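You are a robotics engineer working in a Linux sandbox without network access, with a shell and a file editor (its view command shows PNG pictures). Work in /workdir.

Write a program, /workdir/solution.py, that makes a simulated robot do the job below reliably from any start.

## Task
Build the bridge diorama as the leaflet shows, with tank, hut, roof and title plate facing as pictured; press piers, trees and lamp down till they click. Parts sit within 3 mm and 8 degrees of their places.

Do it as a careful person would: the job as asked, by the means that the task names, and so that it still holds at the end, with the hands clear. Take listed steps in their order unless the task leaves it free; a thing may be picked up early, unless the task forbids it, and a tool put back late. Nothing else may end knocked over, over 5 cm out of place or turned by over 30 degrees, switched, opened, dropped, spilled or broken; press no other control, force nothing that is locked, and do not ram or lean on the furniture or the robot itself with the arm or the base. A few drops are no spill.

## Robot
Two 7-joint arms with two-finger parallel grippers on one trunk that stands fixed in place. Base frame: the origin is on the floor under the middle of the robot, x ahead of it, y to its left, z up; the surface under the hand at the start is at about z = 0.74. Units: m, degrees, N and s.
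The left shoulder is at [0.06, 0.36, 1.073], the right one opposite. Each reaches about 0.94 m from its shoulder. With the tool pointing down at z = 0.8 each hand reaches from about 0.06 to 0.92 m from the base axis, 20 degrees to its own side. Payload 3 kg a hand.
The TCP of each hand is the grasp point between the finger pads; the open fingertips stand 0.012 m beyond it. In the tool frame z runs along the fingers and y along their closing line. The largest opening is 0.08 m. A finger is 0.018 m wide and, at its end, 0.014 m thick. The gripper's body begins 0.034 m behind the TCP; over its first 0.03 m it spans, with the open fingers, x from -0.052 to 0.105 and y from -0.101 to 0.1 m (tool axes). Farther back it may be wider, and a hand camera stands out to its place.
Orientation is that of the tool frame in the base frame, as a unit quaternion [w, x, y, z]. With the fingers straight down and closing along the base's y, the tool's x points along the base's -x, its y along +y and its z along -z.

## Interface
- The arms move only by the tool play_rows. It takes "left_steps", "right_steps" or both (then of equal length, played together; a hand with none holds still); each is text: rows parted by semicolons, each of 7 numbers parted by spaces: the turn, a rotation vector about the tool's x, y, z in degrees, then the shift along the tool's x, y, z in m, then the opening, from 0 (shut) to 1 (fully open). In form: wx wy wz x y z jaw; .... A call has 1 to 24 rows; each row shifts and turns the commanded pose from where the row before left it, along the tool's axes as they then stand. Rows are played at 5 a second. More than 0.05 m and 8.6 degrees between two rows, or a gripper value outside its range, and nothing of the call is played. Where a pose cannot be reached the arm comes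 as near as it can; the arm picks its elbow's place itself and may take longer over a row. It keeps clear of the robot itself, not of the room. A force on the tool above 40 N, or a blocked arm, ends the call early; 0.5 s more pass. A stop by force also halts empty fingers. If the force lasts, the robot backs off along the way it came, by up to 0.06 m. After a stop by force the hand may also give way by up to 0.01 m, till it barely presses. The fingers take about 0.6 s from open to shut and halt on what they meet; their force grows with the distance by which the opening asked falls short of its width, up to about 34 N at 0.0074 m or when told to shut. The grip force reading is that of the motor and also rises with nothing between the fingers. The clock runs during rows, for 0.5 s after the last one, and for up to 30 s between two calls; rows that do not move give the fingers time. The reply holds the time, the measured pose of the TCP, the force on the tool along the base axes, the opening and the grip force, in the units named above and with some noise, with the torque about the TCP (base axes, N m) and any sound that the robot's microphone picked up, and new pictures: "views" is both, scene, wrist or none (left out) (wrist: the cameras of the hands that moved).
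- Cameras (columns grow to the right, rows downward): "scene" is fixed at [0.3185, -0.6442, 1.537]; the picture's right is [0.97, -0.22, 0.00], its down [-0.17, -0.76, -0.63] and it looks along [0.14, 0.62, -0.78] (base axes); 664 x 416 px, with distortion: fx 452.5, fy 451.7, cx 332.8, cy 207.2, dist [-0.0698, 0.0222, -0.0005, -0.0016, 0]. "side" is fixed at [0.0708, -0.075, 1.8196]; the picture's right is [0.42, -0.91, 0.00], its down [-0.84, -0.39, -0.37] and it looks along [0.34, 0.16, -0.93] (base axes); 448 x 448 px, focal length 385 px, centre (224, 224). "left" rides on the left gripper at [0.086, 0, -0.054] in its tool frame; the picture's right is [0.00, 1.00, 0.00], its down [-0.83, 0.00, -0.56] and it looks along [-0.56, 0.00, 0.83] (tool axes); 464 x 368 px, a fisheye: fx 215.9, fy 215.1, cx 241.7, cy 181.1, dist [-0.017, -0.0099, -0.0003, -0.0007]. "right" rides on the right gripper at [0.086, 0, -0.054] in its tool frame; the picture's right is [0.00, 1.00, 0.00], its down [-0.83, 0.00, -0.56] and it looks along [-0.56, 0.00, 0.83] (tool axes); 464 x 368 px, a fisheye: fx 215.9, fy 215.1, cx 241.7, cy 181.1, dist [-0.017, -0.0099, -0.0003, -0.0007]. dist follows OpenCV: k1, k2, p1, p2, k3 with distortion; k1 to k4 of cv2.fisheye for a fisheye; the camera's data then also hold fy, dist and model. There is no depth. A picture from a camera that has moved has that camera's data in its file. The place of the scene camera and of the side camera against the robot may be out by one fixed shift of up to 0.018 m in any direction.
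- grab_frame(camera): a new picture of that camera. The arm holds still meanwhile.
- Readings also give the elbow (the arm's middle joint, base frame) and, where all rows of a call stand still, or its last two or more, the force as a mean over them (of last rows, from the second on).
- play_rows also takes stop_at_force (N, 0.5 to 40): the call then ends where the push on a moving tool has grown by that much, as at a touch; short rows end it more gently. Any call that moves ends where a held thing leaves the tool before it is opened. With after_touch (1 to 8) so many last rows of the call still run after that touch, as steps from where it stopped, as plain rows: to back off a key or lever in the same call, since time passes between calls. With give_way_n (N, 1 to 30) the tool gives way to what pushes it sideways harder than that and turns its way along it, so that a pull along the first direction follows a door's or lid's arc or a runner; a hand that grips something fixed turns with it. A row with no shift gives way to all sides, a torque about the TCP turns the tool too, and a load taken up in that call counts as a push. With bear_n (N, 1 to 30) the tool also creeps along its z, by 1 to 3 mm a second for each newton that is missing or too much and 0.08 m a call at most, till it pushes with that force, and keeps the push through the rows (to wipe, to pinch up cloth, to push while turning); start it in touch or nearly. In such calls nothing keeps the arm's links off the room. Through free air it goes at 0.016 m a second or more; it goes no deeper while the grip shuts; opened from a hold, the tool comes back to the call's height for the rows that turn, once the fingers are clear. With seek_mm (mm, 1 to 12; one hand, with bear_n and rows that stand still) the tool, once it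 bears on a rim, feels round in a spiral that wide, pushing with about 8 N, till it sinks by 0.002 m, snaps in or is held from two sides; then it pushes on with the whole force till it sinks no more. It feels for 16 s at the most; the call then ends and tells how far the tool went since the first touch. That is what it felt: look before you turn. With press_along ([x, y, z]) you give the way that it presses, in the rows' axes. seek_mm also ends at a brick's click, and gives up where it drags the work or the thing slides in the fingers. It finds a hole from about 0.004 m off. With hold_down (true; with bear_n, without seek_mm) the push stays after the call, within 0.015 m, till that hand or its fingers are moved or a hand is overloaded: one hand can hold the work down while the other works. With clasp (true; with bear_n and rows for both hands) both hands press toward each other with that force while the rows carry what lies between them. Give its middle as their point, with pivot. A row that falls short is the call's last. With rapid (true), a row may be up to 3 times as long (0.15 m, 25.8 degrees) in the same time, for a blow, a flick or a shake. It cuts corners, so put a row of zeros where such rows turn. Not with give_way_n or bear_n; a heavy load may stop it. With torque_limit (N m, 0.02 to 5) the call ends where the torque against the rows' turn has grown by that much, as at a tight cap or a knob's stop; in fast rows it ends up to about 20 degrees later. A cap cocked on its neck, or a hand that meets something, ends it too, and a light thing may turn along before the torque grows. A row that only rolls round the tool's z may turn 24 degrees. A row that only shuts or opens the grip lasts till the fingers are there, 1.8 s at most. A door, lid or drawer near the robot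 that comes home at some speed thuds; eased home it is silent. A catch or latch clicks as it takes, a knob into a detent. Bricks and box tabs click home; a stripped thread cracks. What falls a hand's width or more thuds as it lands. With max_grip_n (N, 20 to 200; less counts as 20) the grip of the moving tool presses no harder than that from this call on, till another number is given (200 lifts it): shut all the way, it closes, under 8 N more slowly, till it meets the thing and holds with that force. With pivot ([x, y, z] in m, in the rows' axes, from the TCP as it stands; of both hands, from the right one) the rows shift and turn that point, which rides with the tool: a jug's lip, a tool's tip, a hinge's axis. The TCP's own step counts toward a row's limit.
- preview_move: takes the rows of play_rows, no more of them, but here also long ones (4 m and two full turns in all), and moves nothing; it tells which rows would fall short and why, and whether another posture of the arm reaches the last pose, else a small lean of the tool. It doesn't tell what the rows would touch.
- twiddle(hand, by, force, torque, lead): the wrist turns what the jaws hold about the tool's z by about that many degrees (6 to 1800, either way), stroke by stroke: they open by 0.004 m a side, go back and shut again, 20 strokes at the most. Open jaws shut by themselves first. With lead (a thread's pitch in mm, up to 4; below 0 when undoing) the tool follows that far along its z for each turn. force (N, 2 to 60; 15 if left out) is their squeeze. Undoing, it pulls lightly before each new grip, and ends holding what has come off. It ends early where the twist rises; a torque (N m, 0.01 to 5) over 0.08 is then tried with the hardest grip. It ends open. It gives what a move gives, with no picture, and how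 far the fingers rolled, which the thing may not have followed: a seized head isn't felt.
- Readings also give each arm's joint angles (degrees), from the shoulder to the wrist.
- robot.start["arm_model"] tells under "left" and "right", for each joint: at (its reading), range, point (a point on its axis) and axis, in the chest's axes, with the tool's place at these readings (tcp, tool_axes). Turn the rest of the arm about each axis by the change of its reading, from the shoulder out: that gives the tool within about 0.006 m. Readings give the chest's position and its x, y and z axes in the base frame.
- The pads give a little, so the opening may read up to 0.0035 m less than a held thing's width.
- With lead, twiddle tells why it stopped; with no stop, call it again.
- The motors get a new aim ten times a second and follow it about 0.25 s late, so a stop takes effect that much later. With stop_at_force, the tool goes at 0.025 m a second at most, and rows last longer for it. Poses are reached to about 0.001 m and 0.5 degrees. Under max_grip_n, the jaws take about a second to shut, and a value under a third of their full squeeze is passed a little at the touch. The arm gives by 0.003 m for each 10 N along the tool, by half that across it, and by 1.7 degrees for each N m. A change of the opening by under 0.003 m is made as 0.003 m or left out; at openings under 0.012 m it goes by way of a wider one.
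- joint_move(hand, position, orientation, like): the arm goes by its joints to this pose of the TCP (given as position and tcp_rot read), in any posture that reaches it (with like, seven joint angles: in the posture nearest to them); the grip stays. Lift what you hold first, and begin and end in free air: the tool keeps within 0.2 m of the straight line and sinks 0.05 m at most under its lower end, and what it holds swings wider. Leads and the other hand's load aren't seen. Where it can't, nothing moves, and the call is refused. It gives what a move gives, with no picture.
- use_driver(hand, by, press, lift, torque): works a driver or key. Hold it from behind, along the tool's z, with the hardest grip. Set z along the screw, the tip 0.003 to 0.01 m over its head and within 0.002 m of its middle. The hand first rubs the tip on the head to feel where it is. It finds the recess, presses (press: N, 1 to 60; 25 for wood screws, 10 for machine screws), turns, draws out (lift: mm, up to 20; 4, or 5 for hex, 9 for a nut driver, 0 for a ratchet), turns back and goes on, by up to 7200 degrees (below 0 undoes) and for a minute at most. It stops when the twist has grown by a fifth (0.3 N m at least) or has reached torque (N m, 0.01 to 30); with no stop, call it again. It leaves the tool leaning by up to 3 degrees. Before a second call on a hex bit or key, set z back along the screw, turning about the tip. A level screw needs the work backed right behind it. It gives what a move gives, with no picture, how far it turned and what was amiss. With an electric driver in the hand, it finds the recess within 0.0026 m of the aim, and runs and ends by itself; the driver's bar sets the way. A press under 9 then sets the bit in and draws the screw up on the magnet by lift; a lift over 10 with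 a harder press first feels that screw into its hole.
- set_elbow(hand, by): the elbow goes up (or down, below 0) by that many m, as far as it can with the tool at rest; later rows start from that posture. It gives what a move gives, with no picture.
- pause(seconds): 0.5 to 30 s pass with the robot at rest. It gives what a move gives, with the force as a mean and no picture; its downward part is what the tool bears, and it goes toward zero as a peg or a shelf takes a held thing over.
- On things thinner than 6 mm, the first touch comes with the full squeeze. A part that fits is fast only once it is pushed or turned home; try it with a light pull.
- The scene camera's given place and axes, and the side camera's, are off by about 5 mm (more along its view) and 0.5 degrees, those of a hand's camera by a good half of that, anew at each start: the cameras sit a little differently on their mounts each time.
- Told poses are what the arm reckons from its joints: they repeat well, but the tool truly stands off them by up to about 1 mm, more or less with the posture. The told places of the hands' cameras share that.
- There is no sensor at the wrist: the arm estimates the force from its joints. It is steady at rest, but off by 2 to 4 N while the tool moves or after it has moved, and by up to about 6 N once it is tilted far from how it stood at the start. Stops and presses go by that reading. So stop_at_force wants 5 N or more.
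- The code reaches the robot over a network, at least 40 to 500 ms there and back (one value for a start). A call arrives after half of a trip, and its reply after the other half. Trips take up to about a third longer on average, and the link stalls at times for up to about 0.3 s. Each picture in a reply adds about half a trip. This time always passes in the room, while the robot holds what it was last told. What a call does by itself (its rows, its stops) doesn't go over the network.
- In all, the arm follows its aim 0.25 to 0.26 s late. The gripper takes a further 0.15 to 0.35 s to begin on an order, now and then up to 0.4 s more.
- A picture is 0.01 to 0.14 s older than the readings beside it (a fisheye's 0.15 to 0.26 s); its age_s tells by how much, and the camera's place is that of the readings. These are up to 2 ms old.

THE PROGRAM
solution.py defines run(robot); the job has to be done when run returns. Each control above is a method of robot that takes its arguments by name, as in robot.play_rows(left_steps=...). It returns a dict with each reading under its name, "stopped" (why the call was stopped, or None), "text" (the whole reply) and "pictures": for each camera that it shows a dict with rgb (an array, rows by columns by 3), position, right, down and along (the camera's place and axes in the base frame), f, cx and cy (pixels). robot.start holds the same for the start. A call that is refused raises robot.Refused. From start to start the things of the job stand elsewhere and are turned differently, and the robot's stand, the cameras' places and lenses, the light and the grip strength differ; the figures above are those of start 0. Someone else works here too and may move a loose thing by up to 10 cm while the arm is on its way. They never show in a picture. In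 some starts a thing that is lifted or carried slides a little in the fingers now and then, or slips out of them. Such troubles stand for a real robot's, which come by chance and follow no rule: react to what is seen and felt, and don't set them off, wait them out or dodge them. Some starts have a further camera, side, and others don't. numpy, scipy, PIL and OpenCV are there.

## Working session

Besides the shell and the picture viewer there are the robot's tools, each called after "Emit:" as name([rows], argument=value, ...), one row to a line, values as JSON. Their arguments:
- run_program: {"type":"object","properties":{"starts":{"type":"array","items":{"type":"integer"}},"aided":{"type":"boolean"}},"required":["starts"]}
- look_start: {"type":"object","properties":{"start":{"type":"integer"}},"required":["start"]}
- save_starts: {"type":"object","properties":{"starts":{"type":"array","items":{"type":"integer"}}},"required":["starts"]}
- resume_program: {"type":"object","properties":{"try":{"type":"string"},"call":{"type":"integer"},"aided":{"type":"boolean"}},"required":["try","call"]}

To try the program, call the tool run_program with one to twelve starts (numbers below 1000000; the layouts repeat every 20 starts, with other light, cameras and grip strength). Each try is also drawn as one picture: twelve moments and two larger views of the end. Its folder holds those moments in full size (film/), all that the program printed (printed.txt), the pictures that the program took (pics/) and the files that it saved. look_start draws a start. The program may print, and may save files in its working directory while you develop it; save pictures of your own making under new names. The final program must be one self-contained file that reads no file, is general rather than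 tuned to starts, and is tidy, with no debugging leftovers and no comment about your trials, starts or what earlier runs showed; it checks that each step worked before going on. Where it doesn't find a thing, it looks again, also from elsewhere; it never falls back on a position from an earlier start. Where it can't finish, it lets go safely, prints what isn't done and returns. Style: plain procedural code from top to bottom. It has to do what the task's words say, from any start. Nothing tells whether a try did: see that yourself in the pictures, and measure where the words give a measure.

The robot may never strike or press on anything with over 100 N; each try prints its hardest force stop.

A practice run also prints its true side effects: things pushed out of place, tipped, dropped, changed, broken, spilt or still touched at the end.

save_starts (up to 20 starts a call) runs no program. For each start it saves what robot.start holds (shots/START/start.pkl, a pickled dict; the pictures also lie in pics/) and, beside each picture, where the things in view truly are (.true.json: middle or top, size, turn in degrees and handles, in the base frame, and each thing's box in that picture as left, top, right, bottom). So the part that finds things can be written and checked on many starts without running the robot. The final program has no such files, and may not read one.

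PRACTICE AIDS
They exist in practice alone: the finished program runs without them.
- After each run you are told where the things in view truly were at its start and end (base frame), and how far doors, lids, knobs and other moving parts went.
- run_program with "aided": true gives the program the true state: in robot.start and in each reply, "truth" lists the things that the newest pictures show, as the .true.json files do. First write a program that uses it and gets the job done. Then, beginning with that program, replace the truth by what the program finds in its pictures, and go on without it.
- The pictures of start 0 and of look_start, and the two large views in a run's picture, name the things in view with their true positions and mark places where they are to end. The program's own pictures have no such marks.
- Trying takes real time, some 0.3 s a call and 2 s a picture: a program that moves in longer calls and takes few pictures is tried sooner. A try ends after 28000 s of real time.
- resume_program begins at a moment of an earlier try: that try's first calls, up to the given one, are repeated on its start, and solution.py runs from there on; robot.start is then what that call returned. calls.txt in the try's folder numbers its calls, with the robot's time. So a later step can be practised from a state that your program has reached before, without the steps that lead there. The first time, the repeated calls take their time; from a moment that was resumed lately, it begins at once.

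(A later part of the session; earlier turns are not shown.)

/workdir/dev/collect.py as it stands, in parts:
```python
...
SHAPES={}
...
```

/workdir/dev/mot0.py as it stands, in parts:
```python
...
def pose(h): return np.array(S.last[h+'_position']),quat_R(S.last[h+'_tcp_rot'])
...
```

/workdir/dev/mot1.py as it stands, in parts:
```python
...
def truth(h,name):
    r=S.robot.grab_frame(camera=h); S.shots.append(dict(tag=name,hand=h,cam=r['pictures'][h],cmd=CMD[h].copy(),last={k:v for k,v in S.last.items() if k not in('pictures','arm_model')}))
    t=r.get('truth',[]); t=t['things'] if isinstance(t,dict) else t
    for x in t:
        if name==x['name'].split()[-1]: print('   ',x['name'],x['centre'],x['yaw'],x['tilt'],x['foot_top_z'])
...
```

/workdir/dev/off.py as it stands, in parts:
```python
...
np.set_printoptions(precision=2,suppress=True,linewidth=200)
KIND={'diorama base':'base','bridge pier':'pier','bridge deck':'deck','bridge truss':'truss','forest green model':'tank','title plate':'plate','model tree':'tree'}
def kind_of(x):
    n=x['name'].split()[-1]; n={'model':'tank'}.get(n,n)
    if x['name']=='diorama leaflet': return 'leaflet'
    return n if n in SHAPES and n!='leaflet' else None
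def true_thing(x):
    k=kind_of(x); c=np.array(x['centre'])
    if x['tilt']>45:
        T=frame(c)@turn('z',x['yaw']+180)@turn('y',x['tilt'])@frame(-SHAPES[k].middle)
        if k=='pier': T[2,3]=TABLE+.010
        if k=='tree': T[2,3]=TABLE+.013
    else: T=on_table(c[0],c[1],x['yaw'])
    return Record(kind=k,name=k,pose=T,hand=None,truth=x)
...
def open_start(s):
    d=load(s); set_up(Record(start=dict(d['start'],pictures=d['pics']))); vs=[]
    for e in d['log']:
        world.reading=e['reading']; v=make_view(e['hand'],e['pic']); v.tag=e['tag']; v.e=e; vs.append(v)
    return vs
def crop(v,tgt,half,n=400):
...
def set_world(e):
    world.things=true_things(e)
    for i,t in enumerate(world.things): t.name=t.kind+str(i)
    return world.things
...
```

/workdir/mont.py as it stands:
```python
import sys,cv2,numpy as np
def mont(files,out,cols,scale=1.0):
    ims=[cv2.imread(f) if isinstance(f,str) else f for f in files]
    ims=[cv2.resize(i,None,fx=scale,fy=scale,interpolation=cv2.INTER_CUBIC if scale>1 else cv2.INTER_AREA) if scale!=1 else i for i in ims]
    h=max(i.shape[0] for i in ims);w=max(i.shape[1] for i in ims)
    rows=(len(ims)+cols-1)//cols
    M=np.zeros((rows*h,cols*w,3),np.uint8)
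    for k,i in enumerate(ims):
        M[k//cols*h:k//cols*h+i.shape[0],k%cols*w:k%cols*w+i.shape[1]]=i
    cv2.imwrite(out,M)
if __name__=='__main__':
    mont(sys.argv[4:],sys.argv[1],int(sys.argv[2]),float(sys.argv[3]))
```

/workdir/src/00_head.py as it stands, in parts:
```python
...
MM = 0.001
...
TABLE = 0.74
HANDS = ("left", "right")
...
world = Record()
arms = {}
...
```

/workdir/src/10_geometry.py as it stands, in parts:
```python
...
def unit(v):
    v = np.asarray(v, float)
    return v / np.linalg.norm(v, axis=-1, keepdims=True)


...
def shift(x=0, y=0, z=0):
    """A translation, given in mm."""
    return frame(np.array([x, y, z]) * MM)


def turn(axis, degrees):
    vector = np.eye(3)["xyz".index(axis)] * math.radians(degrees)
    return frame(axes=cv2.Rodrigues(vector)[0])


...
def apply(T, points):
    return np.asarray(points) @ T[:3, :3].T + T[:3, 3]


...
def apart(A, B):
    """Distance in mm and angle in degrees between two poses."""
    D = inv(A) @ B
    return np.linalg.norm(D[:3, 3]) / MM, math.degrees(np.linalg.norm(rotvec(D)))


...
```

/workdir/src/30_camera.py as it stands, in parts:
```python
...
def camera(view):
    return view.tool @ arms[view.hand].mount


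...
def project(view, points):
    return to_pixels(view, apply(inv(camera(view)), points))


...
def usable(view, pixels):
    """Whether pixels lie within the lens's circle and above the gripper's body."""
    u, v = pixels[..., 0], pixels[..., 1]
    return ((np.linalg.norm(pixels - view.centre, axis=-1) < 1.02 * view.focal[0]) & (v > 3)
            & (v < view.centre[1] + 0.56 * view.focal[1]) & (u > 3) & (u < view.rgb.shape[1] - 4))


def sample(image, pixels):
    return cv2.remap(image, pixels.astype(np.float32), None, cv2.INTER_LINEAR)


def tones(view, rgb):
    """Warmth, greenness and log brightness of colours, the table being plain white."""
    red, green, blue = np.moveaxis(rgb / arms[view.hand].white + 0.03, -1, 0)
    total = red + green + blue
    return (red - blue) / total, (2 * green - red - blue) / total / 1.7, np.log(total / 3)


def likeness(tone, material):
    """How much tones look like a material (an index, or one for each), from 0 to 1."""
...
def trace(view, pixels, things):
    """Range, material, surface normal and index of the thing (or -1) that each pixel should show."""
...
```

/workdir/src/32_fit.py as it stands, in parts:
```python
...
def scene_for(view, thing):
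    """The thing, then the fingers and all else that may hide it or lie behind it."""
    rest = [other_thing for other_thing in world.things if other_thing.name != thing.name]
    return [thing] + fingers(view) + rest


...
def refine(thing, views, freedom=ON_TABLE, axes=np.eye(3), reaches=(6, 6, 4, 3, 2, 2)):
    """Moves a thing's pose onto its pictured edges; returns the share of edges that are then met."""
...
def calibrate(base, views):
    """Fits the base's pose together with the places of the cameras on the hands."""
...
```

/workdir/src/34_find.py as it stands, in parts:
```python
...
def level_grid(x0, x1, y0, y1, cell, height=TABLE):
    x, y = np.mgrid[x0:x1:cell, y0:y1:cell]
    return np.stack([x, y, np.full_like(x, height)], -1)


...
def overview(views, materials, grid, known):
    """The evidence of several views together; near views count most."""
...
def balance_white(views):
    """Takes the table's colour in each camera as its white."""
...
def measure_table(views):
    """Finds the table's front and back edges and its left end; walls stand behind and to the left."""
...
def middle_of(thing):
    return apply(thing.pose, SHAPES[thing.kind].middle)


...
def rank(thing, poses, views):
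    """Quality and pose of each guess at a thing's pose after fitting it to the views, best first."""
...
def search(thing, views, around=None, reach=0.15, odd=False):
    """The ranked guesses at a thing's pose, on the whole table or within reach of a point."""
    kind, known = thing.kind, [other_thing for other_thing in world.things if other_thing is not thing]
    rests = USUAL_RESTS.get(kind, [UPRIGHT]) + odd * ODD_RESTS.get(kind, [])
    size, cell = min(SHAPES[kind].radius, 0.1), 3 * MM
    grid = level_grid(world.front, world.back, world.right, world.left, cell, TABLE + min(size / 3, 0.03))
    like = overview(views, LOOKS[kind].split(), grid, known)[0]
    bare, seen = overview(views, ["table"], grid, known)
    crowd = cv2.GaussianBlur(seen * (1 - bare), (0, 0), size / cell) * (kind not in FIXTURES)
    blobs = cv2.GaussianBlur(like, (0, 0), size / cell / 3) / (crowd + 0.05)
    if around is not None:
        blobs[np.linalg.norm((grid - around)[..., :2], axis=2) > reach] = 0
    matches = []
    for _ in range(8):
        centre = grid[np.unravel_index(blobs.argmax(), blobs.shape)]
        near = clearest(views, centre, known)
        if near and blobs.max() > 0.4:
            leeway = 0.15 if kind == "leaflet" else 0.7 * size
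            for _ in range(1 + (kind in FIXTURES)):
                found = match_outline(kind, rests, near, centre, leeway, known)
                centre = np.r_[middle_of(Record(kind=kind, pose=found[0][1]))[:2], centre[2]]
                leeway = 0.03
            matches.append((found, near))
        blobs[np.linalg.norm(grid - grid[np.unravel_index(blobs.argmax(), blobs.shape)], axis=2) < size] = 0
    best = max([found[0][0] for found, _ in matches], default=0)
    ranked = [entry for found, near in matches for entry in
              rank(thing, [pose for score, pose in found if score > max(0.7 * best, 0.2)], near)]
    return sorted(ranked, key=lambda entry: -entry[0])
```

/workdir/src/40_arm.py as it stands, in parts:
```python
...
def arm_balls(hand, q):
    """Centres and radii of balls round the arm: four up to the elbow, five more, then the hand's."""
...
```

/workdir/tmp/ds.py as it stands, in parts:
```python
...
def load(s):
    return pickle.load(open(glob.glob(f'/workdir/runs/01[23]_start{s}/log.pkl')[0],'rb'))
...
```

```bash
cd /workdir; cat dev/ex4.py dev/ex5.py dev/mot1.py dev/fake.py tmp/dry.py tmp/t14.py tmp/ds.py
```

```text
BASE=T_([.466,.1492,.74],rz(-92.7))
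def lug(side,flip,b,deep=20.0):
    # tool pose in pier frame (lying: -x is up); b = angle from the pier's top toward -x
    R=ry(-b)@rz(180*flip)@DOWN; tz=R[:,2]; lat=ry(-b)@[1,0,0]*-1
    c,s=math.cos(math.radians(b)),math.sin(math.radians(b))
    z=deep+12*c+9*s; x=10-(2+12*s+9*c)
    return T_(np.array([x,side*36.3,z])/1000,R)
def cost(h,Ts): return sum(best_q(h,T[:3,3],T[:3,:3])[1] for T in Ts)
def run(robot):
    start(robot); h='left'
    P=T_([.3464,.3996,.75],rz(12.4)@ry(90))@tr(0,0,-13)
    G=lug(1,0,60,19.3)
    for flip in(0,1):
        G=lug(1,flip,60,19.3); W=P@G; print(np.round(W,3),cost(h,[W]))
        if W[2,0]<0: break     # camera side down at the pick
    pre=P@tr(0,0,5)@G
    jm(h,tr(40,0,90)@pre,0.8); go(h,tr(10,0,35)@pre,jaw=30/80); go(h,pre,still=1); truth(h,'pier')
    go(h,P@G,step=0.003); truth(h,'pier'); grip(h,0); truth(h,'pier')
    go(h,[tr(5,0,20)@P@G,tr(40,0,90)@P@G]); truth(h,'pier')
    U=min([T_([.45,.60,.74],rz(y)) for y in range(0,360,30)],key=lambda U:cost(h,[U@G])); print(np.round(U,3))
    G2=tr(0,0,0.7)@G
    jm(h,tr(0,0,100)@U@G2,0.85); go(h,tr(0,0,6)@U@G2,still=1); truth(h,'pier'); go(h,tr(0,0,0.5)@U@G2,step=0.003)
    grip(h,30/80); go(h,tr(0,0,60)@U@G2); truth(h,'pier')
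    dump()
BASE=T_([.466,.1492,.74],rz(-92.7))
def cost(h,Ts): return sum(best_q(h,T[:3,3],T[:3,:3])[1] for T in Ts)
def run(robot):
    start(robot); S.jaw['right']=0; S.jaw['left']=.5
    for name,P,zg,peg,gap,h2,zt in(('tree',None,47,(-108,-56),50,'left',54),('lamp',T_([.342,-.098,.748],rz(154.4)@ry(93))@tr(0,0,-33.5),35,(102,-46),35,'right',44)):
        h='right'
        G=tr(-4 if name=='tree' else -9,0,zg+(4 if name=='tree' else 9))@Rt(ry(-50 if name=='tree' else -47)@DOWN)
        if P is not None:
            jm(h,tr(20,0,100)@P@G,0.85); go(h,tr(0,0,40)@P@G,jaw=gap/80); go(h,P@G,still=1); truth(h,name); grip(h,0); truth(h,name)
            go(h,tr(20,0,100)@P@G); truth(h,name)
        U=min([T_([.47,-.10,.74],rz(a)) for a in(70,90,110)],key=lambda W:cost(h,[W@G])); print(cost(h,[U@G]))
        jm(h,tr(0,0,80)@U@G,0.87); go(h,tr(0,0,6)@U@G,still=1); truth(h,name); go(h,U@G,step=0.002,still=1)
        grip(h,gap/80); go(h,CMD[h]@tr(0,0,-60)); truth(h,name)
        if h2!=h: jm(h,T_([.45,-.35,1.0],tool(0)))
        h=h2; U=T_([.47,-.10,.74]); G=tr(0,0,zt)@Rt(tool(0))
        jm(h,tr(0,0,80)@U@G,0.87); go(h,tr(0,0,50)@U@G,jaw=gap/80); go(h,U@G,still=1); truth(h,name); grip(h,0); truth(h,name)
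        W=T_((BASE@tr(*peg,41))[:3,3])
        jm(h,tr(0,0,80)@W@G,0.92); go(h,tr(0,0,14)@W@G,still=1); truth(h,name)
        for z in(9,7,5,3,1,-1,-3,-5,-7,-9):
            print(z,end=' '); go(h,tr(0,0,z)@W@G,step=0.002,still=2)
            if abs(S.last[h+'_contact_force'][2])>28 or S.last['stopped'] or S.last.get('heard'): break
        truth(h,name); grip(h,gap/80); go(h,CMD[h]@tr(0,0,-70)); truth(h,name)
        if h=='left': jm(h,T_([.45,.5,1.0],tool(0)))
    dump()
def T_(p,R=np.eye(3)):
    T=np.eye(4);T[:3,:3]=R;T[:3,3]=p;return T
def tr(x=0,y=0,z=0): return T_([x/1000,y/1000,z/1000])
def Rt(R): return T_([0,0,0],R)
CMD={}
def meas(h): return T_(*pose(h))
def sync(h): CMD[h]=meas(h)
def pl(h,rows,**kw):
    for i in range(0,len(rows),24):
        S.last=S.robot.play_rows(**{h+'_steps':fmt(rows[i:i+24])},**kw)
        for r in rows[i:i+24]: CMD[h]=CMD[h]@T_(r[3:6],Rot.from_rotvec(np.radians(r[:3])).as_matrix())
        if S.last['stopped'] or 'bear_n' in kw: sync(h); break
    return S.last
def go(h,Ts,jaw=None,step=0.045,still=0,**kw):
    if jaw is not None: S.jaw[h]=jaw
    A=CMD[h]; rows=[]
    for T in (Ts if isinstance(Ts,list) else [Ts]):
        rows+=rows_to(A[:3,3],A[:3,:3],T[:3,3],T[:3,:3],S.jaw[h],step=step); A=T
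    pl(h,rows+[[0]*6+[S.jaw[h]]]*still,**kw); rep(h,A)
def rep(h,A=None,tag=''):
    r=S.last; M=meas(h); A=CMD[h] if A is None else A
    print(tag,'t %.1f'%r['time'],np.round(M[:3,3]*1000,1),'err',np.round((M-A)[:3,3]*1000,1),np.round(np.degrees(Rot.from_matrix(A[:3,:3].T@M[:3,:3]).as_rotvec()),1),'F',r[h+'_contact_force'],'gap',r[h+'_finger_gap'],r[h+'_grasp_force'],r['stopped'],{k:r[k] for k in r if 'sound' in k or 'heard' in k})
def jm(h,T,zs=0.9):
    A=CMD[h].copy()
    if A[2,3]<zs-0.01: A[2,3]=zs; go(h,A)
    B=T.copy(); B[2,3]=max(zs,T[2,3])
    assert jmove(h,B[:3,3],B[:3,:3]); CMD[h]=B
def grip(h,jaw,**kw):
    S.jaw[h]=jaw; pl(h,[[0]*6+[jaw]],**kw); rep(h,tag='grip')
def truth(h,name):
    r=S.robot.grab_frame(camera=h); S.shots.append(dict(tag=name,hand=h,cam=r['pictures'][h],cmd=CMD[h].copy(),last={k:v for k,v in S.last.items() if k not in('pictures','arm_model')}))
    t=r.get('truth',[]); t=t['things'] if isinstance(t,dict) else t
    for x in t:
        if name==x['name'].split()[-1]: print('   ',x['name'],x['centre'],x['yaw'],x['tilt'],x['foot_top_z'])
def start(robot):
    init(robot); load_arms(robot.start if 'arm_model' in robot.start else pickle.load(open('/workdir/shots/0/start.pkl','rb')))
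    for h in('left','right'): sync(h)
def best_of(h,Ts): return min(Ts,key=lambda T:best_q(h,T[:3,3],T[:3,:3])[1])
# kinematic stand-in for the robot, for dry runs
import pickle,json,numpy as np
class Fake:
    class Refused(Exception): pass
    def __init__(s,n,G):
        s.G=G; s.start=pickle.load(open(f'/workdir/shots/{n}/start.pkl','rb')); s.r=dict(s.start); s.t=0; s.n=0
        s.truth=sum([json.load(open(f'/workdir/shots/{n}/pics/000_{c}.true.json'))['things'] for c in s.start['pictures']],[]); s.start['truth']=s.truth
    def put(s,h,T,q):
        x,y,z,w=s.G['Rotation'].from_matrix(T[:3,:3]).as_quat(); s.r=dict(s.r); s.r.update({h+'_position':T[:3,3].tolist(),h+'_tcp_rot':[w,x,y,z],h+'_joint angles':np.degrees(q).tolist(),'stopped':None}); s.n+=1; return s.r
    def joint_move(s,hand,position,orientation,like):
        w,x,y,z=orientation; s.t+=0.9+np.abs(np.subtract(like,s.r[hand+'_joint angles'])).max()/44
        return s.put(hand,s.G['frame'](position,s.G['Rotation'].from_quat([x,y,z,w]).as_matrix()),np.radians(like))
    def play_rows(s,**k):
        h='left' if 'left_steps' in k else 'right'; T=s.G['tool_pose'](h); q=s.G['arms'][h].q[None]; s.t+=.5
        for r in k[h+'_steps'].split(';'):
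            r=np.array(r.split(),float); T=T@s.G['twist'](np.r_[r[3:6],np.radians(r[:3])]); q,c=s.G['inverse'](h,T[None],q,8); s.t+=.2
            if not np.isfinite(c[0]): print('row falls short',h,T[:3,3].round(3))
        return s.put(h,T,q[0])
    def grab_frame(s,camera): return dict(pictures={camera:s.start['pictures'][camera]},truth=s.truth)
import sys,time,os; sys.path.insert(0,'dev')
from fake import Fake
for n in map(int,sys.argv[1:]):
    G={}; exec(open('/workdir/solution.py').read(),G); f=Fake(n,G); t=time.time(); os.chdir('/tmp')
    try: G['run'](f)
    except IndexError as e: print('idx')
    print(n,'sim',round(f.t),'calls',f.n,'cpu',round(time.time()-t,1))
    if n==0: print(G['forward']('left',G['np'].array([[-0.6, -0.75, 0, 2.5, 0, 1.0,0]]))[:2])
exec(open('/workdir/dev/off.py').read())
CAL={**pickle.load(open('/workdir/tmp/cal_0.pkl','rb')),**pickle.load(open('/workdir/tmp/cal_10.pkl','rb'))}
for s in map(int,sys.argv[1:]):
    vs=open_start(s); sv=[v for v in vs if v.tag=='survey']; t0=time.process_time(); balance_white(sv); measure_table(sv)
    TT={}
    for v in sv:
        for x in tthings(v.e):
            if kind_of(x): TT[(x['name'],*x['centre'])]=x
    out=[f'{s} table {world.front:.3f} {world.back:.3f} (d {world.back-world.front:.3f}) left {world.left:.3f} right {world.right:.2f}']
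    for k in 'base leaflet deck tank roof truss truss plate tree tree hut pier pier lamp'.split():
        t=Record(kind=k,name=k+str(len(world.things)),hand=None); R=search(t,sv)
        if not R: out.append(f'{k}:NONE'); continue
        t.pose=R[0][1]; world.things.append(t)
        x=min([x for x in TT.values() if kind_of(x)==k],key=lambda x:np.linalg.norm((middle_of(t)-x['centre'])[:2])); T=true_thing(x).pose
        e=np.linalg.norm((middle_of(t)-x['centre'])[:2])*1000; a=apart(T,t.pose)[1] if k!='lamp' else 0
        if k in('deck','truss','roof'): a=min(a,180-a)
        far=[q for q,P in R if np.linalg.norm(apply(P,SHAPES[k].middle)-middle_of(t))>.03 and not any(kind_of(x)==k and np.linalg.norm((apply(P,SHAPES[k].middle)-x['centre'])[:2])<.03 for x in TT.values())]
        out.append(f'{k}:{R[0][0]:.2f}'+(f'/{far[0]:.2f}' if far else '')+(f' !!e{e:.0f} a{a:.0f}' if e>4 or a>4 else ''))
        if k=='base':
            for h in HANDS: arms[h].mount=CAL[s][h]
    print(' '.join(out),f'{time.process_time()-t0:.0f}s',flush=True)
import pickle, glob, numpy as np
def load(s):
    return pickle.load(open(glob.glob(f'/workdir/runs/01[23]_start{s}/log.pkl')[0],'rb'))
def things(e):
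    t=e['truth']; return [x for x in (t['things'] if isinstance(t,dict) else t) if 'size' in x]
def named(e,n): return [x for x in things(e) if x['name'].split()[-1]==n]
```

View /workdir/start0/pics/000_scene.png

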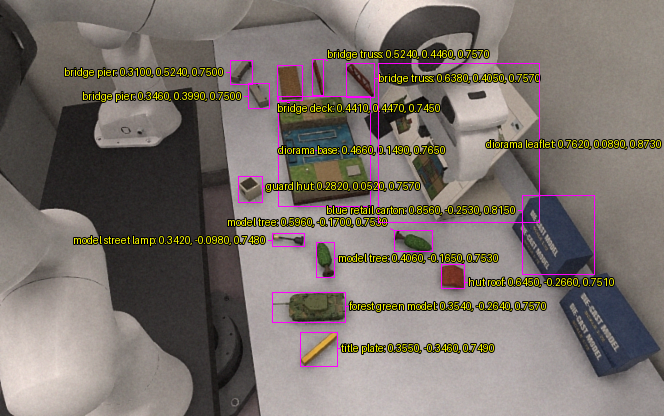

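```bash
cd /workdir; export OMP_NUM_THREADS=1 OPENBLAS_NUM_THREADS=1; cat > tmp/t15.py <<'EOF'
exec(open('/workdir/dev/off.py').read())
ims=[]
for s in map(int,sys.argv[1:]):
    vs=open_start(s); sv=[v for v in vs if v.tag=='survey']; balance_white(sv); measure_table(sv)
    TT={x['name']:x for v in sv for x in tthings(v.e)}
    B=true_thing(TT['diorama base']); L=true_thing(TT['diorama leaflet']); world.things=[B]
    grid = level_grid(world.front, world.back, world.right, world.left, .004, TABLE+.03)
    ch=[overview(sv,[m],grid,[B])[0] for m in('ink','water','paper')]
    im=(np.stack(ch[::-1],-1)[...,[1,2,0]]*255).astype(np.uint8).copy()
    for c in SHAPES['leaflet'].solids:
        P=(apply(L.pose,c)-grid[0,0])/.004; cv2.polylines(im,[cv2.convexHull(P[:,1::-1].astype(np.int32))],True,(0,255,255))
    o=np.zeros((190,420,3),np.uint8); im=im[::-1,::-1][:190,:420]; o[:im.shape[0],:im.shape[1]]=im; cv2.putText(o,str(s),(2,12),0,.5,(255,255,255)); ims.append(o)
    print(s,'leaflet',np.round(L.truth['centre'],2),L.truth['yaw'],'rel base',np.round(L.pose[:2,3]-B.pose[:2,3],2),'back',round(world.back,2))
mont(ims,'/workdir/tmp/o.png',3,1)
EOF
python3 tmp/t15.py 0 1 2 3 5 11 13 14 18 7 9 16
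```

```text
0 leaflet [0.76 0.09 0.87] -90.0 rel base [ 0.3  -0.06] back 0.93
1 leaflet [ 0.92 -0.01  0.87] -88.0 rel base [ 0.34 -0.1 ] back 1.08
2 leaflet [0.88 0.19 0.87] -83.0 rel base [0.32 0.04] back 1.04
3 leaflet [ 0.67 -0.04  0.87] -92.0 rel base [ 0.29 -0.1 ] back 0.88
5 leaflet [0.91 0.14 0.87] -106.0 rel base [0.3  0.04] back 1.08
11 leaflet [0.72 0.24 0.87] -88.0 rel base [0.27 0.02] back 0.88
13 leaflet [0.72 0.25 0.87] -89.0 rel base [0.27 0.02] back 0.88
14 leaflet [0.78 0.05 0.87] -80.0 rel base [0.3  0.04] back 0.93
18 leaflet [0.8  0.14 0.87] -91.0 rel base [0.23 0.04] back 0.98
7 leaflet [0.77 0.07 0.87] -91.0 rel base [ 0.31 -0.05] back 0.94
9 leaflet [0.86 0.02 0.87] -96.0 rel base [ 0.27 -0.03] back 0.98
16 leaflet [0.72 0.1  0.87] -90.0 rel base [ 0.31 -0.  ] back 0.88
```

View /workdir/tmp/o.png

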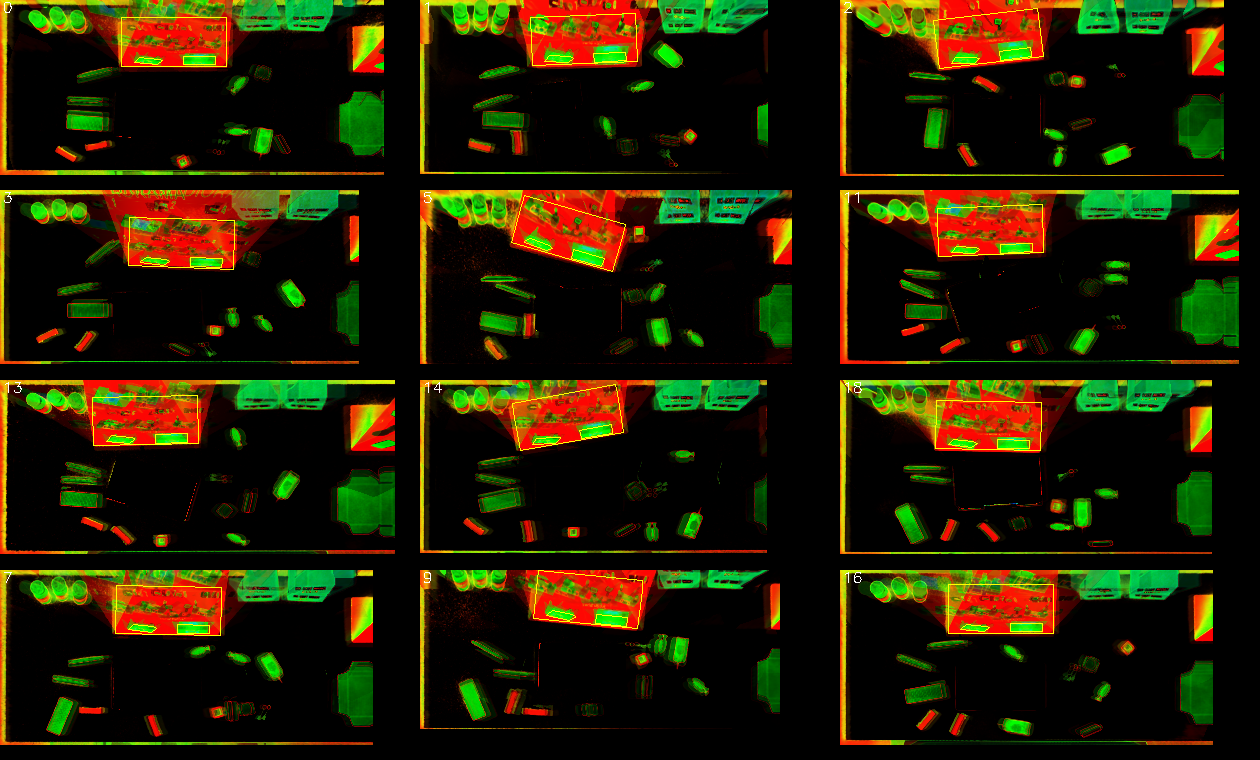

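```bash
cd /workdir; export OMP_NUM_THREADS=1 OPENBLAS_NUM_THREADS=1; sed -i 's|like = overview(views, LOOKS\[kind\].split(), grid, known)\[0\]|like = overview(views, ["paper"] if kind == "leaflet" else LOOKS[kind].split(), grid, known)[0]|' src/34_find.py
cat > tmp/t16.py <<'EOF'
exec(open('/workdir/dev/off.py').read())
CAL={**pickle.load(open('/workdir/tmp/cal_0.pkl','rb')),**pickle.load(open('/workdir/tmp/cal_10.pkl','rb'))}
LA={'hut':[turn('z',a) for a in(0,90,180,270)],'plate':[turn('z',a) for a in(0,180)],'tank':[UPRIGHT,shift(-29)@turn('z',180)],'pier':[UPRIGHT,shift(0,0,26)@turn('x',180),shift(0,0,20)@turn('x',180)]}
for s in map(int,sys.argv[1:]):
    vs=open_start(s); sv=[v for v in vs if v.tag=='survey']; balance_white(sv); measure_table(sv)
    TT={x['name']:x for v in sv for x in tthings(v.e)}; t0=time.process_time()
    B=Record(kind='base',name='base',hand=None); B.pose=search(B,sv)[0][1]; world.things=[B]
    L=Record(kind='leaflet',name='leaflet',hand=None); R=search(L,sv,middle_of(B),0.5)
    out=[f'{s} leaflet {R[0][0]:.2f} '+str(np.round(apart(R[0][1],true_thing(TT['diorama leaflet']).pose),1))+f' {time.process_time()-t0:.0f}s']
    calibrate(B,[v for v in vs if v.tag=='base']); out.append('cal '+' '.join(str(np.round(apart(arms[h].mount,CAL[s][h]),2)) for h in HANDS))
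    for tag in('hut','plate','model','pier','deck','truss','roof','tree','lamp'):
        k={'model':'tank'}.get(tag,tag); o=[]
        for v in [v for v in vs if v.tag==tag]:
            ts=[t for t in set_world(v.e) if t.kind==k]
            if not ts: continue
            t=min(ts,key=lambda t:np.linalg.norm(project(v,middle_of(t))-v.centre))
            o.append('/'.join(f'{rank(t,[t.pose@T],[v])[0][0]*100:.0f}' for T in LA.get(k,[UPRIGHT])))
        out.append(k+' '+' '.join(o))
    print(' | '.join(out),flush=True)
EOF
(python3 tmp/t16.py 0 1 2 3 4 5 6 7 8 9 > tmp/a.txt & python3 tmp/t16.py 10 11 12 13 14 15 16 17 18 19 > tmp/b.txt; wait); cat tmp/a.txt tmp/b.txt
```

```text
0 leaflet 0.49 [5.7 0. ] 9s | cal [0.18 0.03] [0.1  0.02] | hut 69/59/58/50 76/65/73/52 | plate 71/46 72/41 | tank 72/53 58/43 | pier 61/45/54 64/43/52 | deck 58 | truss 53 56 | roof 65 67 | tree 73 67 | lamp 9
1 leaflet 0.58 [4.5 0.5] 9s | cal [0.35 0.06] [0.64 0.11] | hut 73/72/73/57 78/65/60/56 | plate 72/54 75/40 | tank 66/49 54/50 | pier 60/41/53 66/44/48 | deck 63 | truss 57 57 | roof 68 66 | tree 70 68 | lamp 7
2 leaflet 0.52 [3.3 0.5] 9s | cal [0.17 0.04] [0.23 0.04] | hut 66/59/63/59 74/68/75/54 | plate 64/38 79/50 | tank 72/55 66/54 | pier 67/51/48 71/48/51 | deck 68 | truss 61 60 | roof 72 69 | tree 72 74 | lamp 8
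3 leaflet 0.56 [1.4 0.4] 9s | cal [0.23 0.04] [0.11 0.01] | hut 74/57/68/68 80/68/77/56 | plate 57/48 73/52 | tank 72/51 61/51 | pier 71/42/52 62/46/51 | deck 71 | truss 58 57 | roof 67 70 | tree 69 | lamp 
4 leaflet 0.54 [0.5 0.6] 9s | cal [0.12 0.02] [0.11 0.04] | hut 69/56/74/66 76/67/67/58 | plate 66/32 78/58 | tank 70/53 61/41 | pier 72/44/56 75/44/59 | deck 69 | truss 49 52 | roof 74 65 | tree 72 78 | lamp 8
5 leaflet 0.60 [5.2 0.6] 8s | cal [0.09 0.02] [0.2  0.04] | hut  | plate 63/51 74/51 | tank 74/54 52/40 | pier 67/35/53 69/47/58 | deck 63 | truss 57 53 | roof 65 63 | tree 63 65 | lamp 21
6 leaflet 0.55 [5.8 0.1] 10s | cal [0.13 0.04] [0.15 0.04] | hut 72/57/72/67 76/53/62/66 | plate 66/55 68/27 | tank 68/49 59/47 | pier 71/39/57 73/43/55 | deck 62 | truss 58 61 | roof 57 62 | tree 64 67 | lamp 6
7 leaflet 0.56 [2.1 0.5] 9s | cal [0.17 0.04] [0.18 0.04] | hut 73/55/65/67 80/57/77/67 | plate 65/41 76/54 | tank 74/55 57/49 | pier 61/45/52 72/48/60 | deck 60 | truss 59 56 | roof 68 67 | tree 69 72 | lamp 29
8 leaflet 0.59 [1.3 0.4] 9s | cal [0.18 0.04] [0.11 0.02] | hut 66/63/65/52 72/66/59/55 | plate 69/46 47/31 | tank 70/52 59/42 | pier 61/45/52 68/43/51 | deck 62 | truss 57 58 | roof 64 61 | tree 68 66 | lamp 24
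9 leaflet 0.62 [3.8 0. ] 8s | cal [0.15 0.03] [0.15 0.03] | hut 75/75/75/59 73/56/67/65 | plate 73/46 75/36 | tank 76/55 60/47 | pier 68/46/53 71/48/62 | deck 58 | truss 57 52 | roof 71 68 | tree 69 73 | lamp 31
10 leaflet 0.49 [2.9 0.1] 9s | cal [0.2  0.04] [0.1  0.02] | hut 69/64/62/54 75/66/74/53 | plate 68/41 75/48 | tank  | pier 69/47/49 | deck 55 | truss 54 59 | roof 66 63 | tree 66 69 | lamp 30
11 leaflet 0.48 [6.6 0. ] 9s | cal [0.25 0.05] [0.1  0.02] | hut 61/52/68/62 78/55/61/66 | plate 72/40 80/63 | tank 71/52 62/50 | pier 65/44/52 | deck 51 | truss 51 58 | roof 68 69 | tree 67 70 | lamp 24
12 leaflet 0.48 [3.3 0.3] 9s | cal [0.06 0.02] [0.16 0.03] | hut 65/54/53/62 76/67/63/55 | plate 67/37 70/42 | tank  | pier 72/46/58 72/46/55 | deck 61 | truss 56 59 | roof 63 62 | tree 68 72 | lamp 26
13 leaflet 0.53 [6.2 0.3] 9s | cal [0.2  0.03] [0.13 0.02] | hut 68/66/67/52 69/65/54/55 | plate 64/38 73/48 | tank 72/55 62/43 | pier 70/46/54 | deck 69 | truss 62 60 | roof 61 64 | tree 72 71 | lamp 29
14 leaflet 0.58 [2.8 0.4] 9s | cal [0.15 0.03] [0.19 0.04] | hut 67/64/66/51 76/68/69/58 | plate 73/50 82/53 | tank 72/51 63/49 | pier 62/43/54 77/47/58 | deck 63 | truss 59 59 | roof 64 69 | tree 70 74 | lamp 27
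15 leaflet 0.56 [6.2 0.2] 9s | cal [0.09 0.04] [0.14 0.02] | hut 68/67/67/54 64/52/48/60 | plate 64/54 57/38 | tank 73/51 59/47 | pier 65/45/48 65/48/45 | deck 63 | truss 58 56 | roof 58 53 | tree 68 63 | lamp 6
16 leaflet 0.48 [3.  0.2] 9s | cal [0.18 0.03] [0.15 0.03] | hut 70/57/66/64 83/62/84/83 | plate  | tank 67/48 61/45 | pier 64/48/52 | deck 74 | truss 61 58 | roof 61 66 | tree 71 66 | lamp 31
17 leaflet 0.58 [1.9 0.2] 9s | cal [0.17 0.03] [0.18 0.04] | hut 68/58/51/59 76/72/70/56 | plate 71/33 73/31 | tank 75/55 63/49 | pier 76/43/59 | deck 66 | truss 60 51 | roof 63 61 | tree 69 67 | lamp 5
18 leaflet 0.57 [5.8 0.3] 9s | cal [0.23 0.03] [0.16 0.05] | hut 65/55/72/68 82/58/64/70 | plate 73/36 66/50 | tank 76/59 61/43 | pier 76/37/59 70/53/50 | deck 55 | truss 57 65 | roof 68 66 | tree 66 71 | lamp 32
19 leaflet 0.57 [2.2 0.2] 8s | cal [0.14 0.03] [0.17 0.03] | hut 75/58/73/68 80/58/66/71 | plate 69/45 79/52 | tank 70/52 55/46 | pier 66/44/50 75/37/59 | deck 72 | truss 58 60 | roof 71 64 | tree 71 75 | lamp 32
```

```bash
cd /workdir; export OMP_NUM_THREADS=1 OPENBLAS_NUM_THREADS=1; cat > tmp/t17.py <<'EOF'
exec(open('/workdir/dev/off.py').read())
CAL={**pickle.load(open('/workdir/tmp/cal_0.pkl','rb')),**pickle.load(open('/workdir/tmp/cal_10.pkl','rb'))}
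ims=[]
def door(t,v):
    P=apply(t.pose,np.array([(x,-18.1,z) for x in(-9.5,-6.5,-3.5) for z in(4,8,12,16,20,23)])*MM); px=project(v,P)
    m=trace(v,px,scene_for(v,t))[1]==MATERIALS.index('door')
    slant=-(t.pose[:3,1]@unit(camera(v)[:3,3]-P.mean(0)))
    return (likeness(tones(v,sample(v.rgb,px[None])[0]),MATERIALS.index('door'))*m).mean(),slant
for s in range(20):
    vs=open_start(s); sv=[v for v in vs if v.tag=='survey']; balance_white(sv)
    for h in HANDS: arms[h].mount=CAL[s][h]
    o=[]
    for v in [v for v in vs if v.tag=='hut']:
        t=[t for t in set_world(v.e) if t.kind=='hut'][0]; refine(t,[v]); ims.append(crop(v,middle_of(t),.035,150)[0])
        o.append(' '.join('%.2f(%.1f)'%door(Record(kind='hut',name=t.name,pose=t.pose@turn('z',a)),v) for a in(0,90,180,270)))
    if o: o.append('survey '+' '.join('%.2f'%max(door(Record(kind='hut',name=t.name,pose=t.pose@turn('z',a)),v)[0]*usable(v,project(v,middle_of(t))) for v in sv) for a in(0,90,180,270)))
    print(s,' | '.join(o))
mont(ims,'/workdir/tmp/o.png',10,1)
EOF
python3 tmp/t17.py
```

```text
0 0.00(-0.4) 0.00(-0.6) 0.01(0.1) 0.02(0.4) | 1.00(0.5) 0.00(-0.7) 0.00(-0.6) 0.03(0.5) | survey 0.26 0.01 0.01 0.01
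1 0.00(-0.0) 0.00(-0.6) 0.00(-0.2) 0.03(0.5) | 0.00(-0.7) 0.00(-0.5) 0.01(0.6) 0.02(0.3) | survey 0.64 0.01 0.01 0.01
2 0.99(0.3) 0.00(-0.0) 0.00(-0.5) 0.00(-0.2) | 0.96(0.3) 0.00(-0.8) 0.00(-0.5) 0.04(0.6) | survey 0.00 0.01 0.01 0.01
3 1.00(0.4) 0.01(0.2) 0.00(-0.6) 0.00(-0.4) | 1.00(0.6) 0.00(-0.6) 0.00(-0.7) 0.02(0.4) | survey 0.02 0.01 0.00 0.01
4 0.68(0.2) 0.02(0.4) 0.00(-0.4) 0.00(-0.5) | 1.00(0.7) 0.00(-0.3) 0.00(-0.8) 0.02(0.1) | survey 0.55 0.01 0.00 0.01
5 
6 0.93(0.3) 0.02(0.3) 0.00(-0.5) 0.00(-0.5) | 0.00(-0.4) 0.04(0.7) 0.01(0.2) 0.00(-0.8) | survey 0.09 0.01 0.01 0.01
7 0.00(-0.3) 0.03(0.4) 0.01(0.0) 0.00(-0.6) | 1.00(0.6) 0.03(0.4) 0.00(-0.7) 0.00(-0.5) | survey 0.73 0.01 0.01 0.01
8 0.93(0.3) 0.00(-0.5) 0.00(-0.5) 0.02(0.3) | 0.00(-0.4) 0.00(-0.8) 0.01(0.2) 0.02(0.7) | survey 0.40 0.01 0.01 0.01
9 0.00(-0.1) 0.00(-0.6) 0.00(-0.2) 0.02(0.5) | 1.00(0.7) 0.01(0.1) 0.00(-0.8) 0.00(-0.3) | survey 0.03 0.01 0.01 0.01
10 0.00(-0.2) 0.00(-0.5) 0.01(0.0) 0.01(0.3) | 1.00(0.6) 0.00(-0.6) 0.00(-0.7) 0.02(0.4) | survey 0.43 0.01 0.01 0.01
11 0.04(0.0) 0.03(0.5) 0.00(-0.3) 0.00(-0.6) | 0.00(-0.7) 0.02(0.4) 0.01(0.6) 0.00(-0.6) | survey 0.67 0.01 0.01 0.01
12 0.00(-0.4) 0.01(0.1) 0.01(0.2) 0.00(-0.3) | 0.00(-0.4) 0.00(-0.8) 0.01(0.2) 0.04(0.7) | survey 0.29 0.01 0.01 0.01
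13 0.00(-0.1) 0.00(-0.6) 0.00(-0.1) 0.02(0.5) | 0.00(-0.8) 0.00(-0.4) 0.01(0.7) 0.01(0.2) | survey 0.62 0.00 0.01 0.01
14 0.00(-0.1) 0.00(-0.6) 0.00(-0.1) 0.03(0.5) | 0.99(0.7) 0.00(-0.4) 0.00(-0.8) 0.01(0.2) | survey 0.51 0.00 0.01 0.01
15 0.00(-0.1) 0.00(-0.5) 0.00(-0.1) 0.02(0.4) | 0.00(-0.8) 0.01(0.0) 0.01(0.8) 0.00(-0.3) | survey 0.56 0.01 0.01 0.00
16 1.00(0.4) 0.01(0.0) 0.00(-0.6) 0.00(-0.3) | 0.00(-0.1) 0.05(0.7) 0.00(-0.2) 0.00(-0.8) | survey 0.27 0.01 0.01 0.01
17 0.00(-0.6) 0.00(-0.2) 0.01(0.5) 0.00(-0.0) | 0.00(-0.2) 0.00(-0.8) 0.01(0.0) 0.03(0.7) | survey 0.01 0.01 0.01 0.01
18 0.04(0.1) 0.03(0.4) 0.00(-0.3) 0.00(-0.6) | 0.00(-0.7) 0.02(0.4) 0.01(0.6) 0.00(-0.6) | survey 0.64 0.01 0.01 0.01
19 1.00(0.3) 0.02(0.2) 0.00(-0.5) 0.00(-0.4) | 0.00(-0.3) 0.03(0.7) 0.01(0.1) 0.00(-0.8) | survey 0.64 0.01 0.01 0.01
```

View /workdir/tmp/o.png

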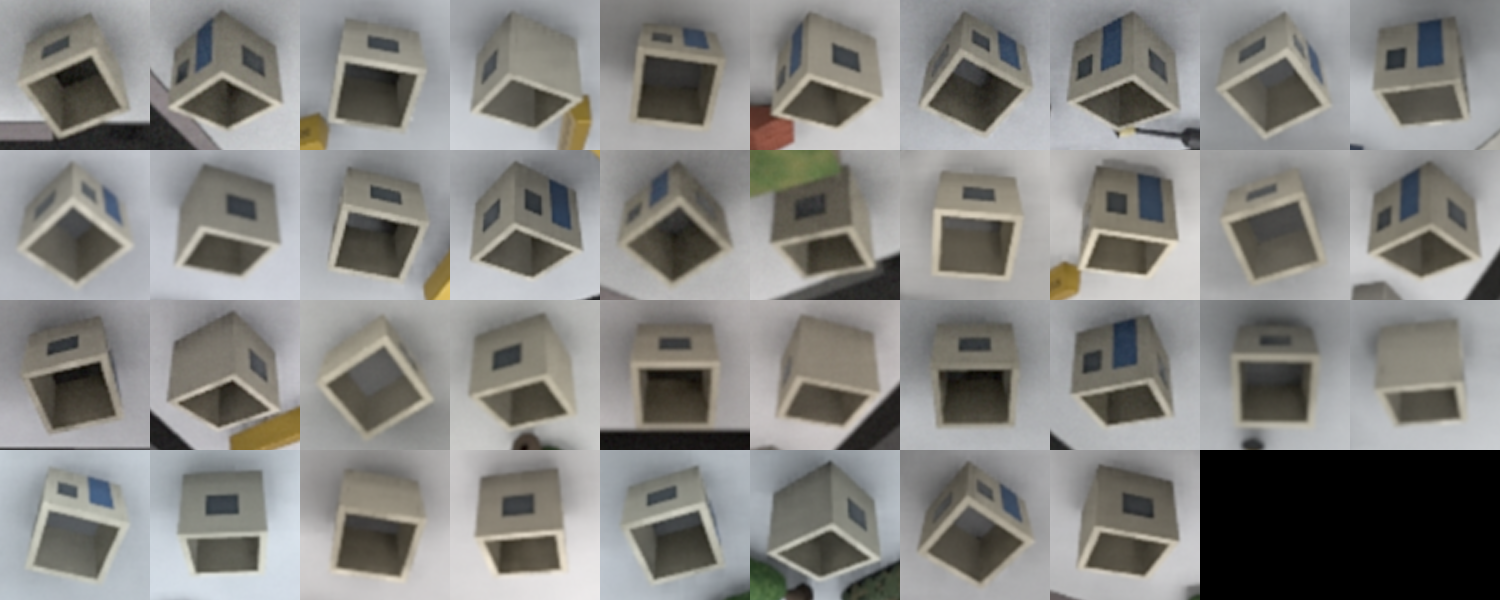

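```bash
cd /workdir; export OMP_NUM_THREADS=1 OPENBLAS_NUM_THREADS=1; cat > tmp/t18.py <<'EOF'
exec(open('/workdir/dev/off.py').read())
CAL={**pickle.load(open('/workdir/tmp/cal_0.pkl','rb')),**pickle.load(open('/workdir/tmp/cal_10.pkl','rb'))}
LA={'hut':[turn('z',a) for a in(0,90,180,270)],'plate':[turn('z',a) for a in(0,180)],'tank':[UPRIGHT,shift(-29)@turn('z',180)],'pier':[UPRIGHT,shift(0,0,20)@turn('x',180)]}
def contest(thing,views):
    guesses=[Record(name=thing.name,kind=thing.kind,pose=thing.pose@T) for T in LA[thing.kind]]
    if thing.kind!='hut':
        for g in guesses: refine(g,views)
    score=np.zeros(len(guesses))
    for view in views:
        corners=np.concatenate([project(view,apply(g.pose,SHAPES[g.kind].vertices)) for g in guesses])
        (u0,v0),(u1,v1)=corners.min(0),corners.max(0)
        pixels=np.mgrid[u0:u1:1.5,v0:v1:1.5].reshape(2,-1).T; pixels=pixels[usable(view,pixels)]
        tone=tones(view,sample(view.rgb,pixels[None])[0])
        score+=[likeness(tone,trace(view,pixels,scene_for(view,g))[1]).sum()*2.25 for g in guesses]
    return score[0]-score[1:]
for s in map(int,sys.argv[1:]):
    vs=open_start(s); sv=[v for v in vs if v.tag=='survey']; balance_white(sv)
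    for h in HANDS: arms[h].mount=CAL[s][h]
    out=[str(s)]
    for tag in('hut','plate','model','pier'):
        k={'model':'tank'}.get(tag,tag); o=[]
        for v in [v for v in vs if v.tag==tag]:
            ts=[t for t in set_world(v.e) if t.kind==k]
            if not ts: continue
            t=min(ts,key=lambda t:np.linalg.norm(project(v,middle_of(t))-v.centre)); refine(t,[v])
            o.append('/'.join(f'{x:.0f}' for x in contest(t,[v])))
        out.append(k+' '+' '.join(o))
    print(' | '.join(out),flush=True)
EOF
(python3 tmp/t18.py 0 1 2 3 4 5 6 7 8 9 > tmp/a.txt & python3 tmp/t18.py 10 11 12 13 14 15 16 17 18 19 > tmp/b.txt; wait); cat tmp/a.txt tmp/b.txt
```

```text
0 | hut 80/111/334 341/241/652 | plate 379 372 | tank 518 790 | pier 299 431
1 | hut 74/0/333 227/494/423 | plate 464 355 | tank 470 71 | pier 304 674
2 | hut 143/115/143 227/108/607 | plate 471 373 | tank 521 117 | pier 630 467
3 | hut 343/212/204 455/373/701 | plate 18 304 | tank 491 204 | pier 244 347
4 | hut 306/26/69 545/512/588 | plate 407 373 | tank 488 715 | pier 442 372
5 | hut  | plate 26 299 | tank 436 554 | pier 307 286
6 | hut 292/89/105 570/163/172 | plate 37 171 | tank 433 188 | pier 60 399
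7 | hut 348/37/85 670/361/443 | plate 112 264 | tank 506 355 | pier 331 333
8 | hut 101/91/253 120/130/465 | plate 418 324 | tank 413 556 | pier 330 383
9 | hut 44/0/326 489/389/418 | plate 348 273 | tank 431 415 | pier 194 282
10 | hut 8/22/214 359/284/624 | plate 462 292 | tank  | pier 703
11 | hut 313/-20/59 474/446/233 | plate 584 266 | tank 501 101 | pier 448
12 | hut 131/178/42 196/172/624 | plate 305 271 | tank  | pier 368 308
13 | hut 24/0/319 189/538/318 | plate 280 263 | tank 427 637 | pier 553
14 | hut 39/0/310 452/433/557 | plate 422 304 | tank 425 399 | pier 276 477
15 | hut 19/0/215 279/626/260 | plate 423 38 | tank 455 183 | pier 241 413
16 | hut 312/252/279 655/0/191 | plate  | tank 498 664 | pier 376
17 | hut 156/341/156 109/7/559 | plate 208 267 | tank 394 358 | pier 438
18 | hut 302/-15/42 487/451/239 | plate 513 343 | tank 431 725 | pier 421 614
19 | hut 312/135/146 603/108/164 | plate 491 331 | tank 453 318 | pier 466 336
```

```bash
cd /workdir; export OMP_NUM_THREADS=1 OPENBLAS_NUM_THREADS=1
cat > tmp/t19.py <<'EOF'
exec(open('/workdir/dev/off.py').read())
vs=open_start(0)
print(np.degrees(arms['left'].limits))
for q in ([-0.5,-0.55,0,2.3,0,1.0,0],[-0.3,-0.55,0,2.3,0,1.0,0],[-0.2,-0.7,0,2.3,0,1.0,0],[-0.3,-0.8,0,2.4,0,1.0,0],[-0.3,-0.9,0,2.2,0,1.2,0],[-0.3,-0.9,0,2.5,0,0.9,0]):
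    c,r,T=arm_balls('left',np.array([q],float)); print(q,'tcp',T[0,:3,3],'z',T[0,:3,2],'max y',(c[0,:,1]+r).max().round(3),'min x',(c[0,:,0]-r).min().round(3),'maxx',(c[0,:,0]+r).max().round(3), 'maxz',(c[0,:,2]+r).max().round(3))
import json
for s in range(20):
    d=load(s); print(s,np.round(d['start']['left_position'],2),np.round(d['start']['right_position'],2),d['start']['chest position'],np.round(d['start']['left_tcp_rot'],2),list(d['start'].keys())[-3:] if s==0 else '')
EOF
python3 tmp/t19.py; cat runs/012_start0/printed.txt | head; tail -3 runs/012_start0/calls.txt
```

```text
[[-164.  -99. -164.    6. -164.  -33. -209.]
 [ 164.   99.  164.  174.  164.  179.  119.]]
[-0.5, -0.55, 0, 2.3, 0, 1.0, 0] tcp [0.46 0.58 1.24] z [ 0.33  0.18 -0.92] max y 0.674 min x -0.133 maxx 0.518 maxz 1.541
[-0.3, -0.55, 0, 2.3, 0, 1.0, 0] tcp [0.5  0.5  1.24] z [ 0.36  0.11 -0.92] max y 0.6 min x -0.141 maxx 0.539 maxz 1.541
[-0.2, -0.7, 0, 2.3, 0, 1.0, 0] tcp [0.48 0.45 1.31] z [ 0.51  0.1  -0.86] max y 0.552 min x -0.188 maxx 0.504 maxz 1.59
[-0.3, -0.8, 0, 2.4, 0, 1.0, 0] tcp [0.44 0.48 1.29] z [ 0.49  0.15 -0.86] max y 0.58 min x -0.212 maxx 0.474 maxz 1.574
[-0.3, -0.9, 0, 2.2, 0, 1.2, 0] tcp [0.39 0.46 1.4 ] z [ 0.57  0.18 -0.8 ] max y 0.563 min x -0.237 maxx 0.418 maxz 1.671
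[-0.3, -0.9, 0, 2.5, 0, 0.9, 0] tcp [0.43 0.47 1.29] z [ 0.57  0.18 -0.8 ] max y 0.574 min x -0.237 maxx 0.454 maxz 1.56
0 [0.57 0.33 1.06] [ 0.56 -0.23  1.08] [0.0, -0.0, 1.0729] [0. 0. 1. 0.] ['chest axes', 'truth', 'arm_model']
1 [0.58 0.12 1.02] [ 0.48 -0.31  1.07] [-0.0, 0.0001, 1.0732] [0. 0. 1. 0.] 
2 [0.5  0.24 1.02] [ 0.57 -0.27  1.06] [-0.0002, 0.0, 1.0729] [-0.  0.  1.  0.] 
3 [0.58 0.25 1.07] [ 0.62 -0.32  1.01] [0.0001, 0.0002, 1.073] [0. 0. 1. 0.] 
4 [0.66 0.22 0.99] [ 0.5  -0.28  1.03] [0.0, 0.0, 1.0729] [0. 0. 1. 0.] 
5 [0.47 0.25 1.06] [ 0.48 -0.24  1.  ] [-0.0, 0.0001, 1.0729] [0. 0. 1. 0.] 
6 [0.51 0.31 1.05] [ 0.5  -0.13  1.05] [0.0001, 0.0001, 1.0731] [0. 0. 1. 0.] 
7 [0.59 0.28 1.04] [ 0.53 -0.19  1.06] [-0.0001, 0.0002, 1.0731] [0. 0. 1. 0.] 
8 [0.64 0.25 1.02] [ 0.48 -0.22  1.08] [0.0001, -0.0002, 1.0729] [0. 0. 1. 0.] 
9 [0.57 0.23 1.03] [ 0.63 -0.3   1.01] [-0.0, -0.0001, 1.073] [0. 0. 1. 0.] 
10 [0.5  0.18 1.05] [ 0.54 -0.3   1.06] [-0.0001, -0.0001, 1.0732] [0. 0. 1. 0.] 
11 [0.53 0.34 1.01] [ 0.5  -0.16  1.03] [0.0001, -0.0001, 1.0731] [ 0. -0.  1.  0.] 
12 [0.56 0.24 1.01] [ 0.49 -0.27  0.99] [0.0002, -0.0, 1.073] [0. 0. 1. 0.] 
13 [0.38 0.35 1.04] [ 0.57 -0.1   0.99] [-0.0, 0.0002, 1.0729] [0. 0. 1. 0.] 
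14 [0.63 0.15 1.04] [ 0.44 -0.31  1.07] [-0.0001, 0.0001, 1.0729] [0. 0. 1. 0.] 
15 [0.58 0.24 1.03] [ 0.51 -0.23  1.07] [-0.0001, 0.0002, 1.0731] [0. 0. 1. 0.] 
16 [0.44 0.29 1.06] [ 0.59 -0.14  1.01] [0.0002, -0.0002, 1.0729] [0. 0. 1. 0.] 
17 [0.42 0.3  1.09] [ 0.58 -0.01  1.09] [0.0, 0.0, 1.0729] [0. 0. 1. 0.] 
18 [0.53 0.25 1.  ] [ 0.47 -0.24  1.07] [-0.0001, -0.0, 1.0729] [ 0. -0.  1.  0.] 
19 [0.58 0.24 1.04] [ 0.5  -0.16  1.04] [-0.0, 0.0001, 1.0728] [ 0. -0.  1.  0.] 
105 124.8 s joint_move
106 126.3 s play_rows
107 126.3 s grab_frame
```

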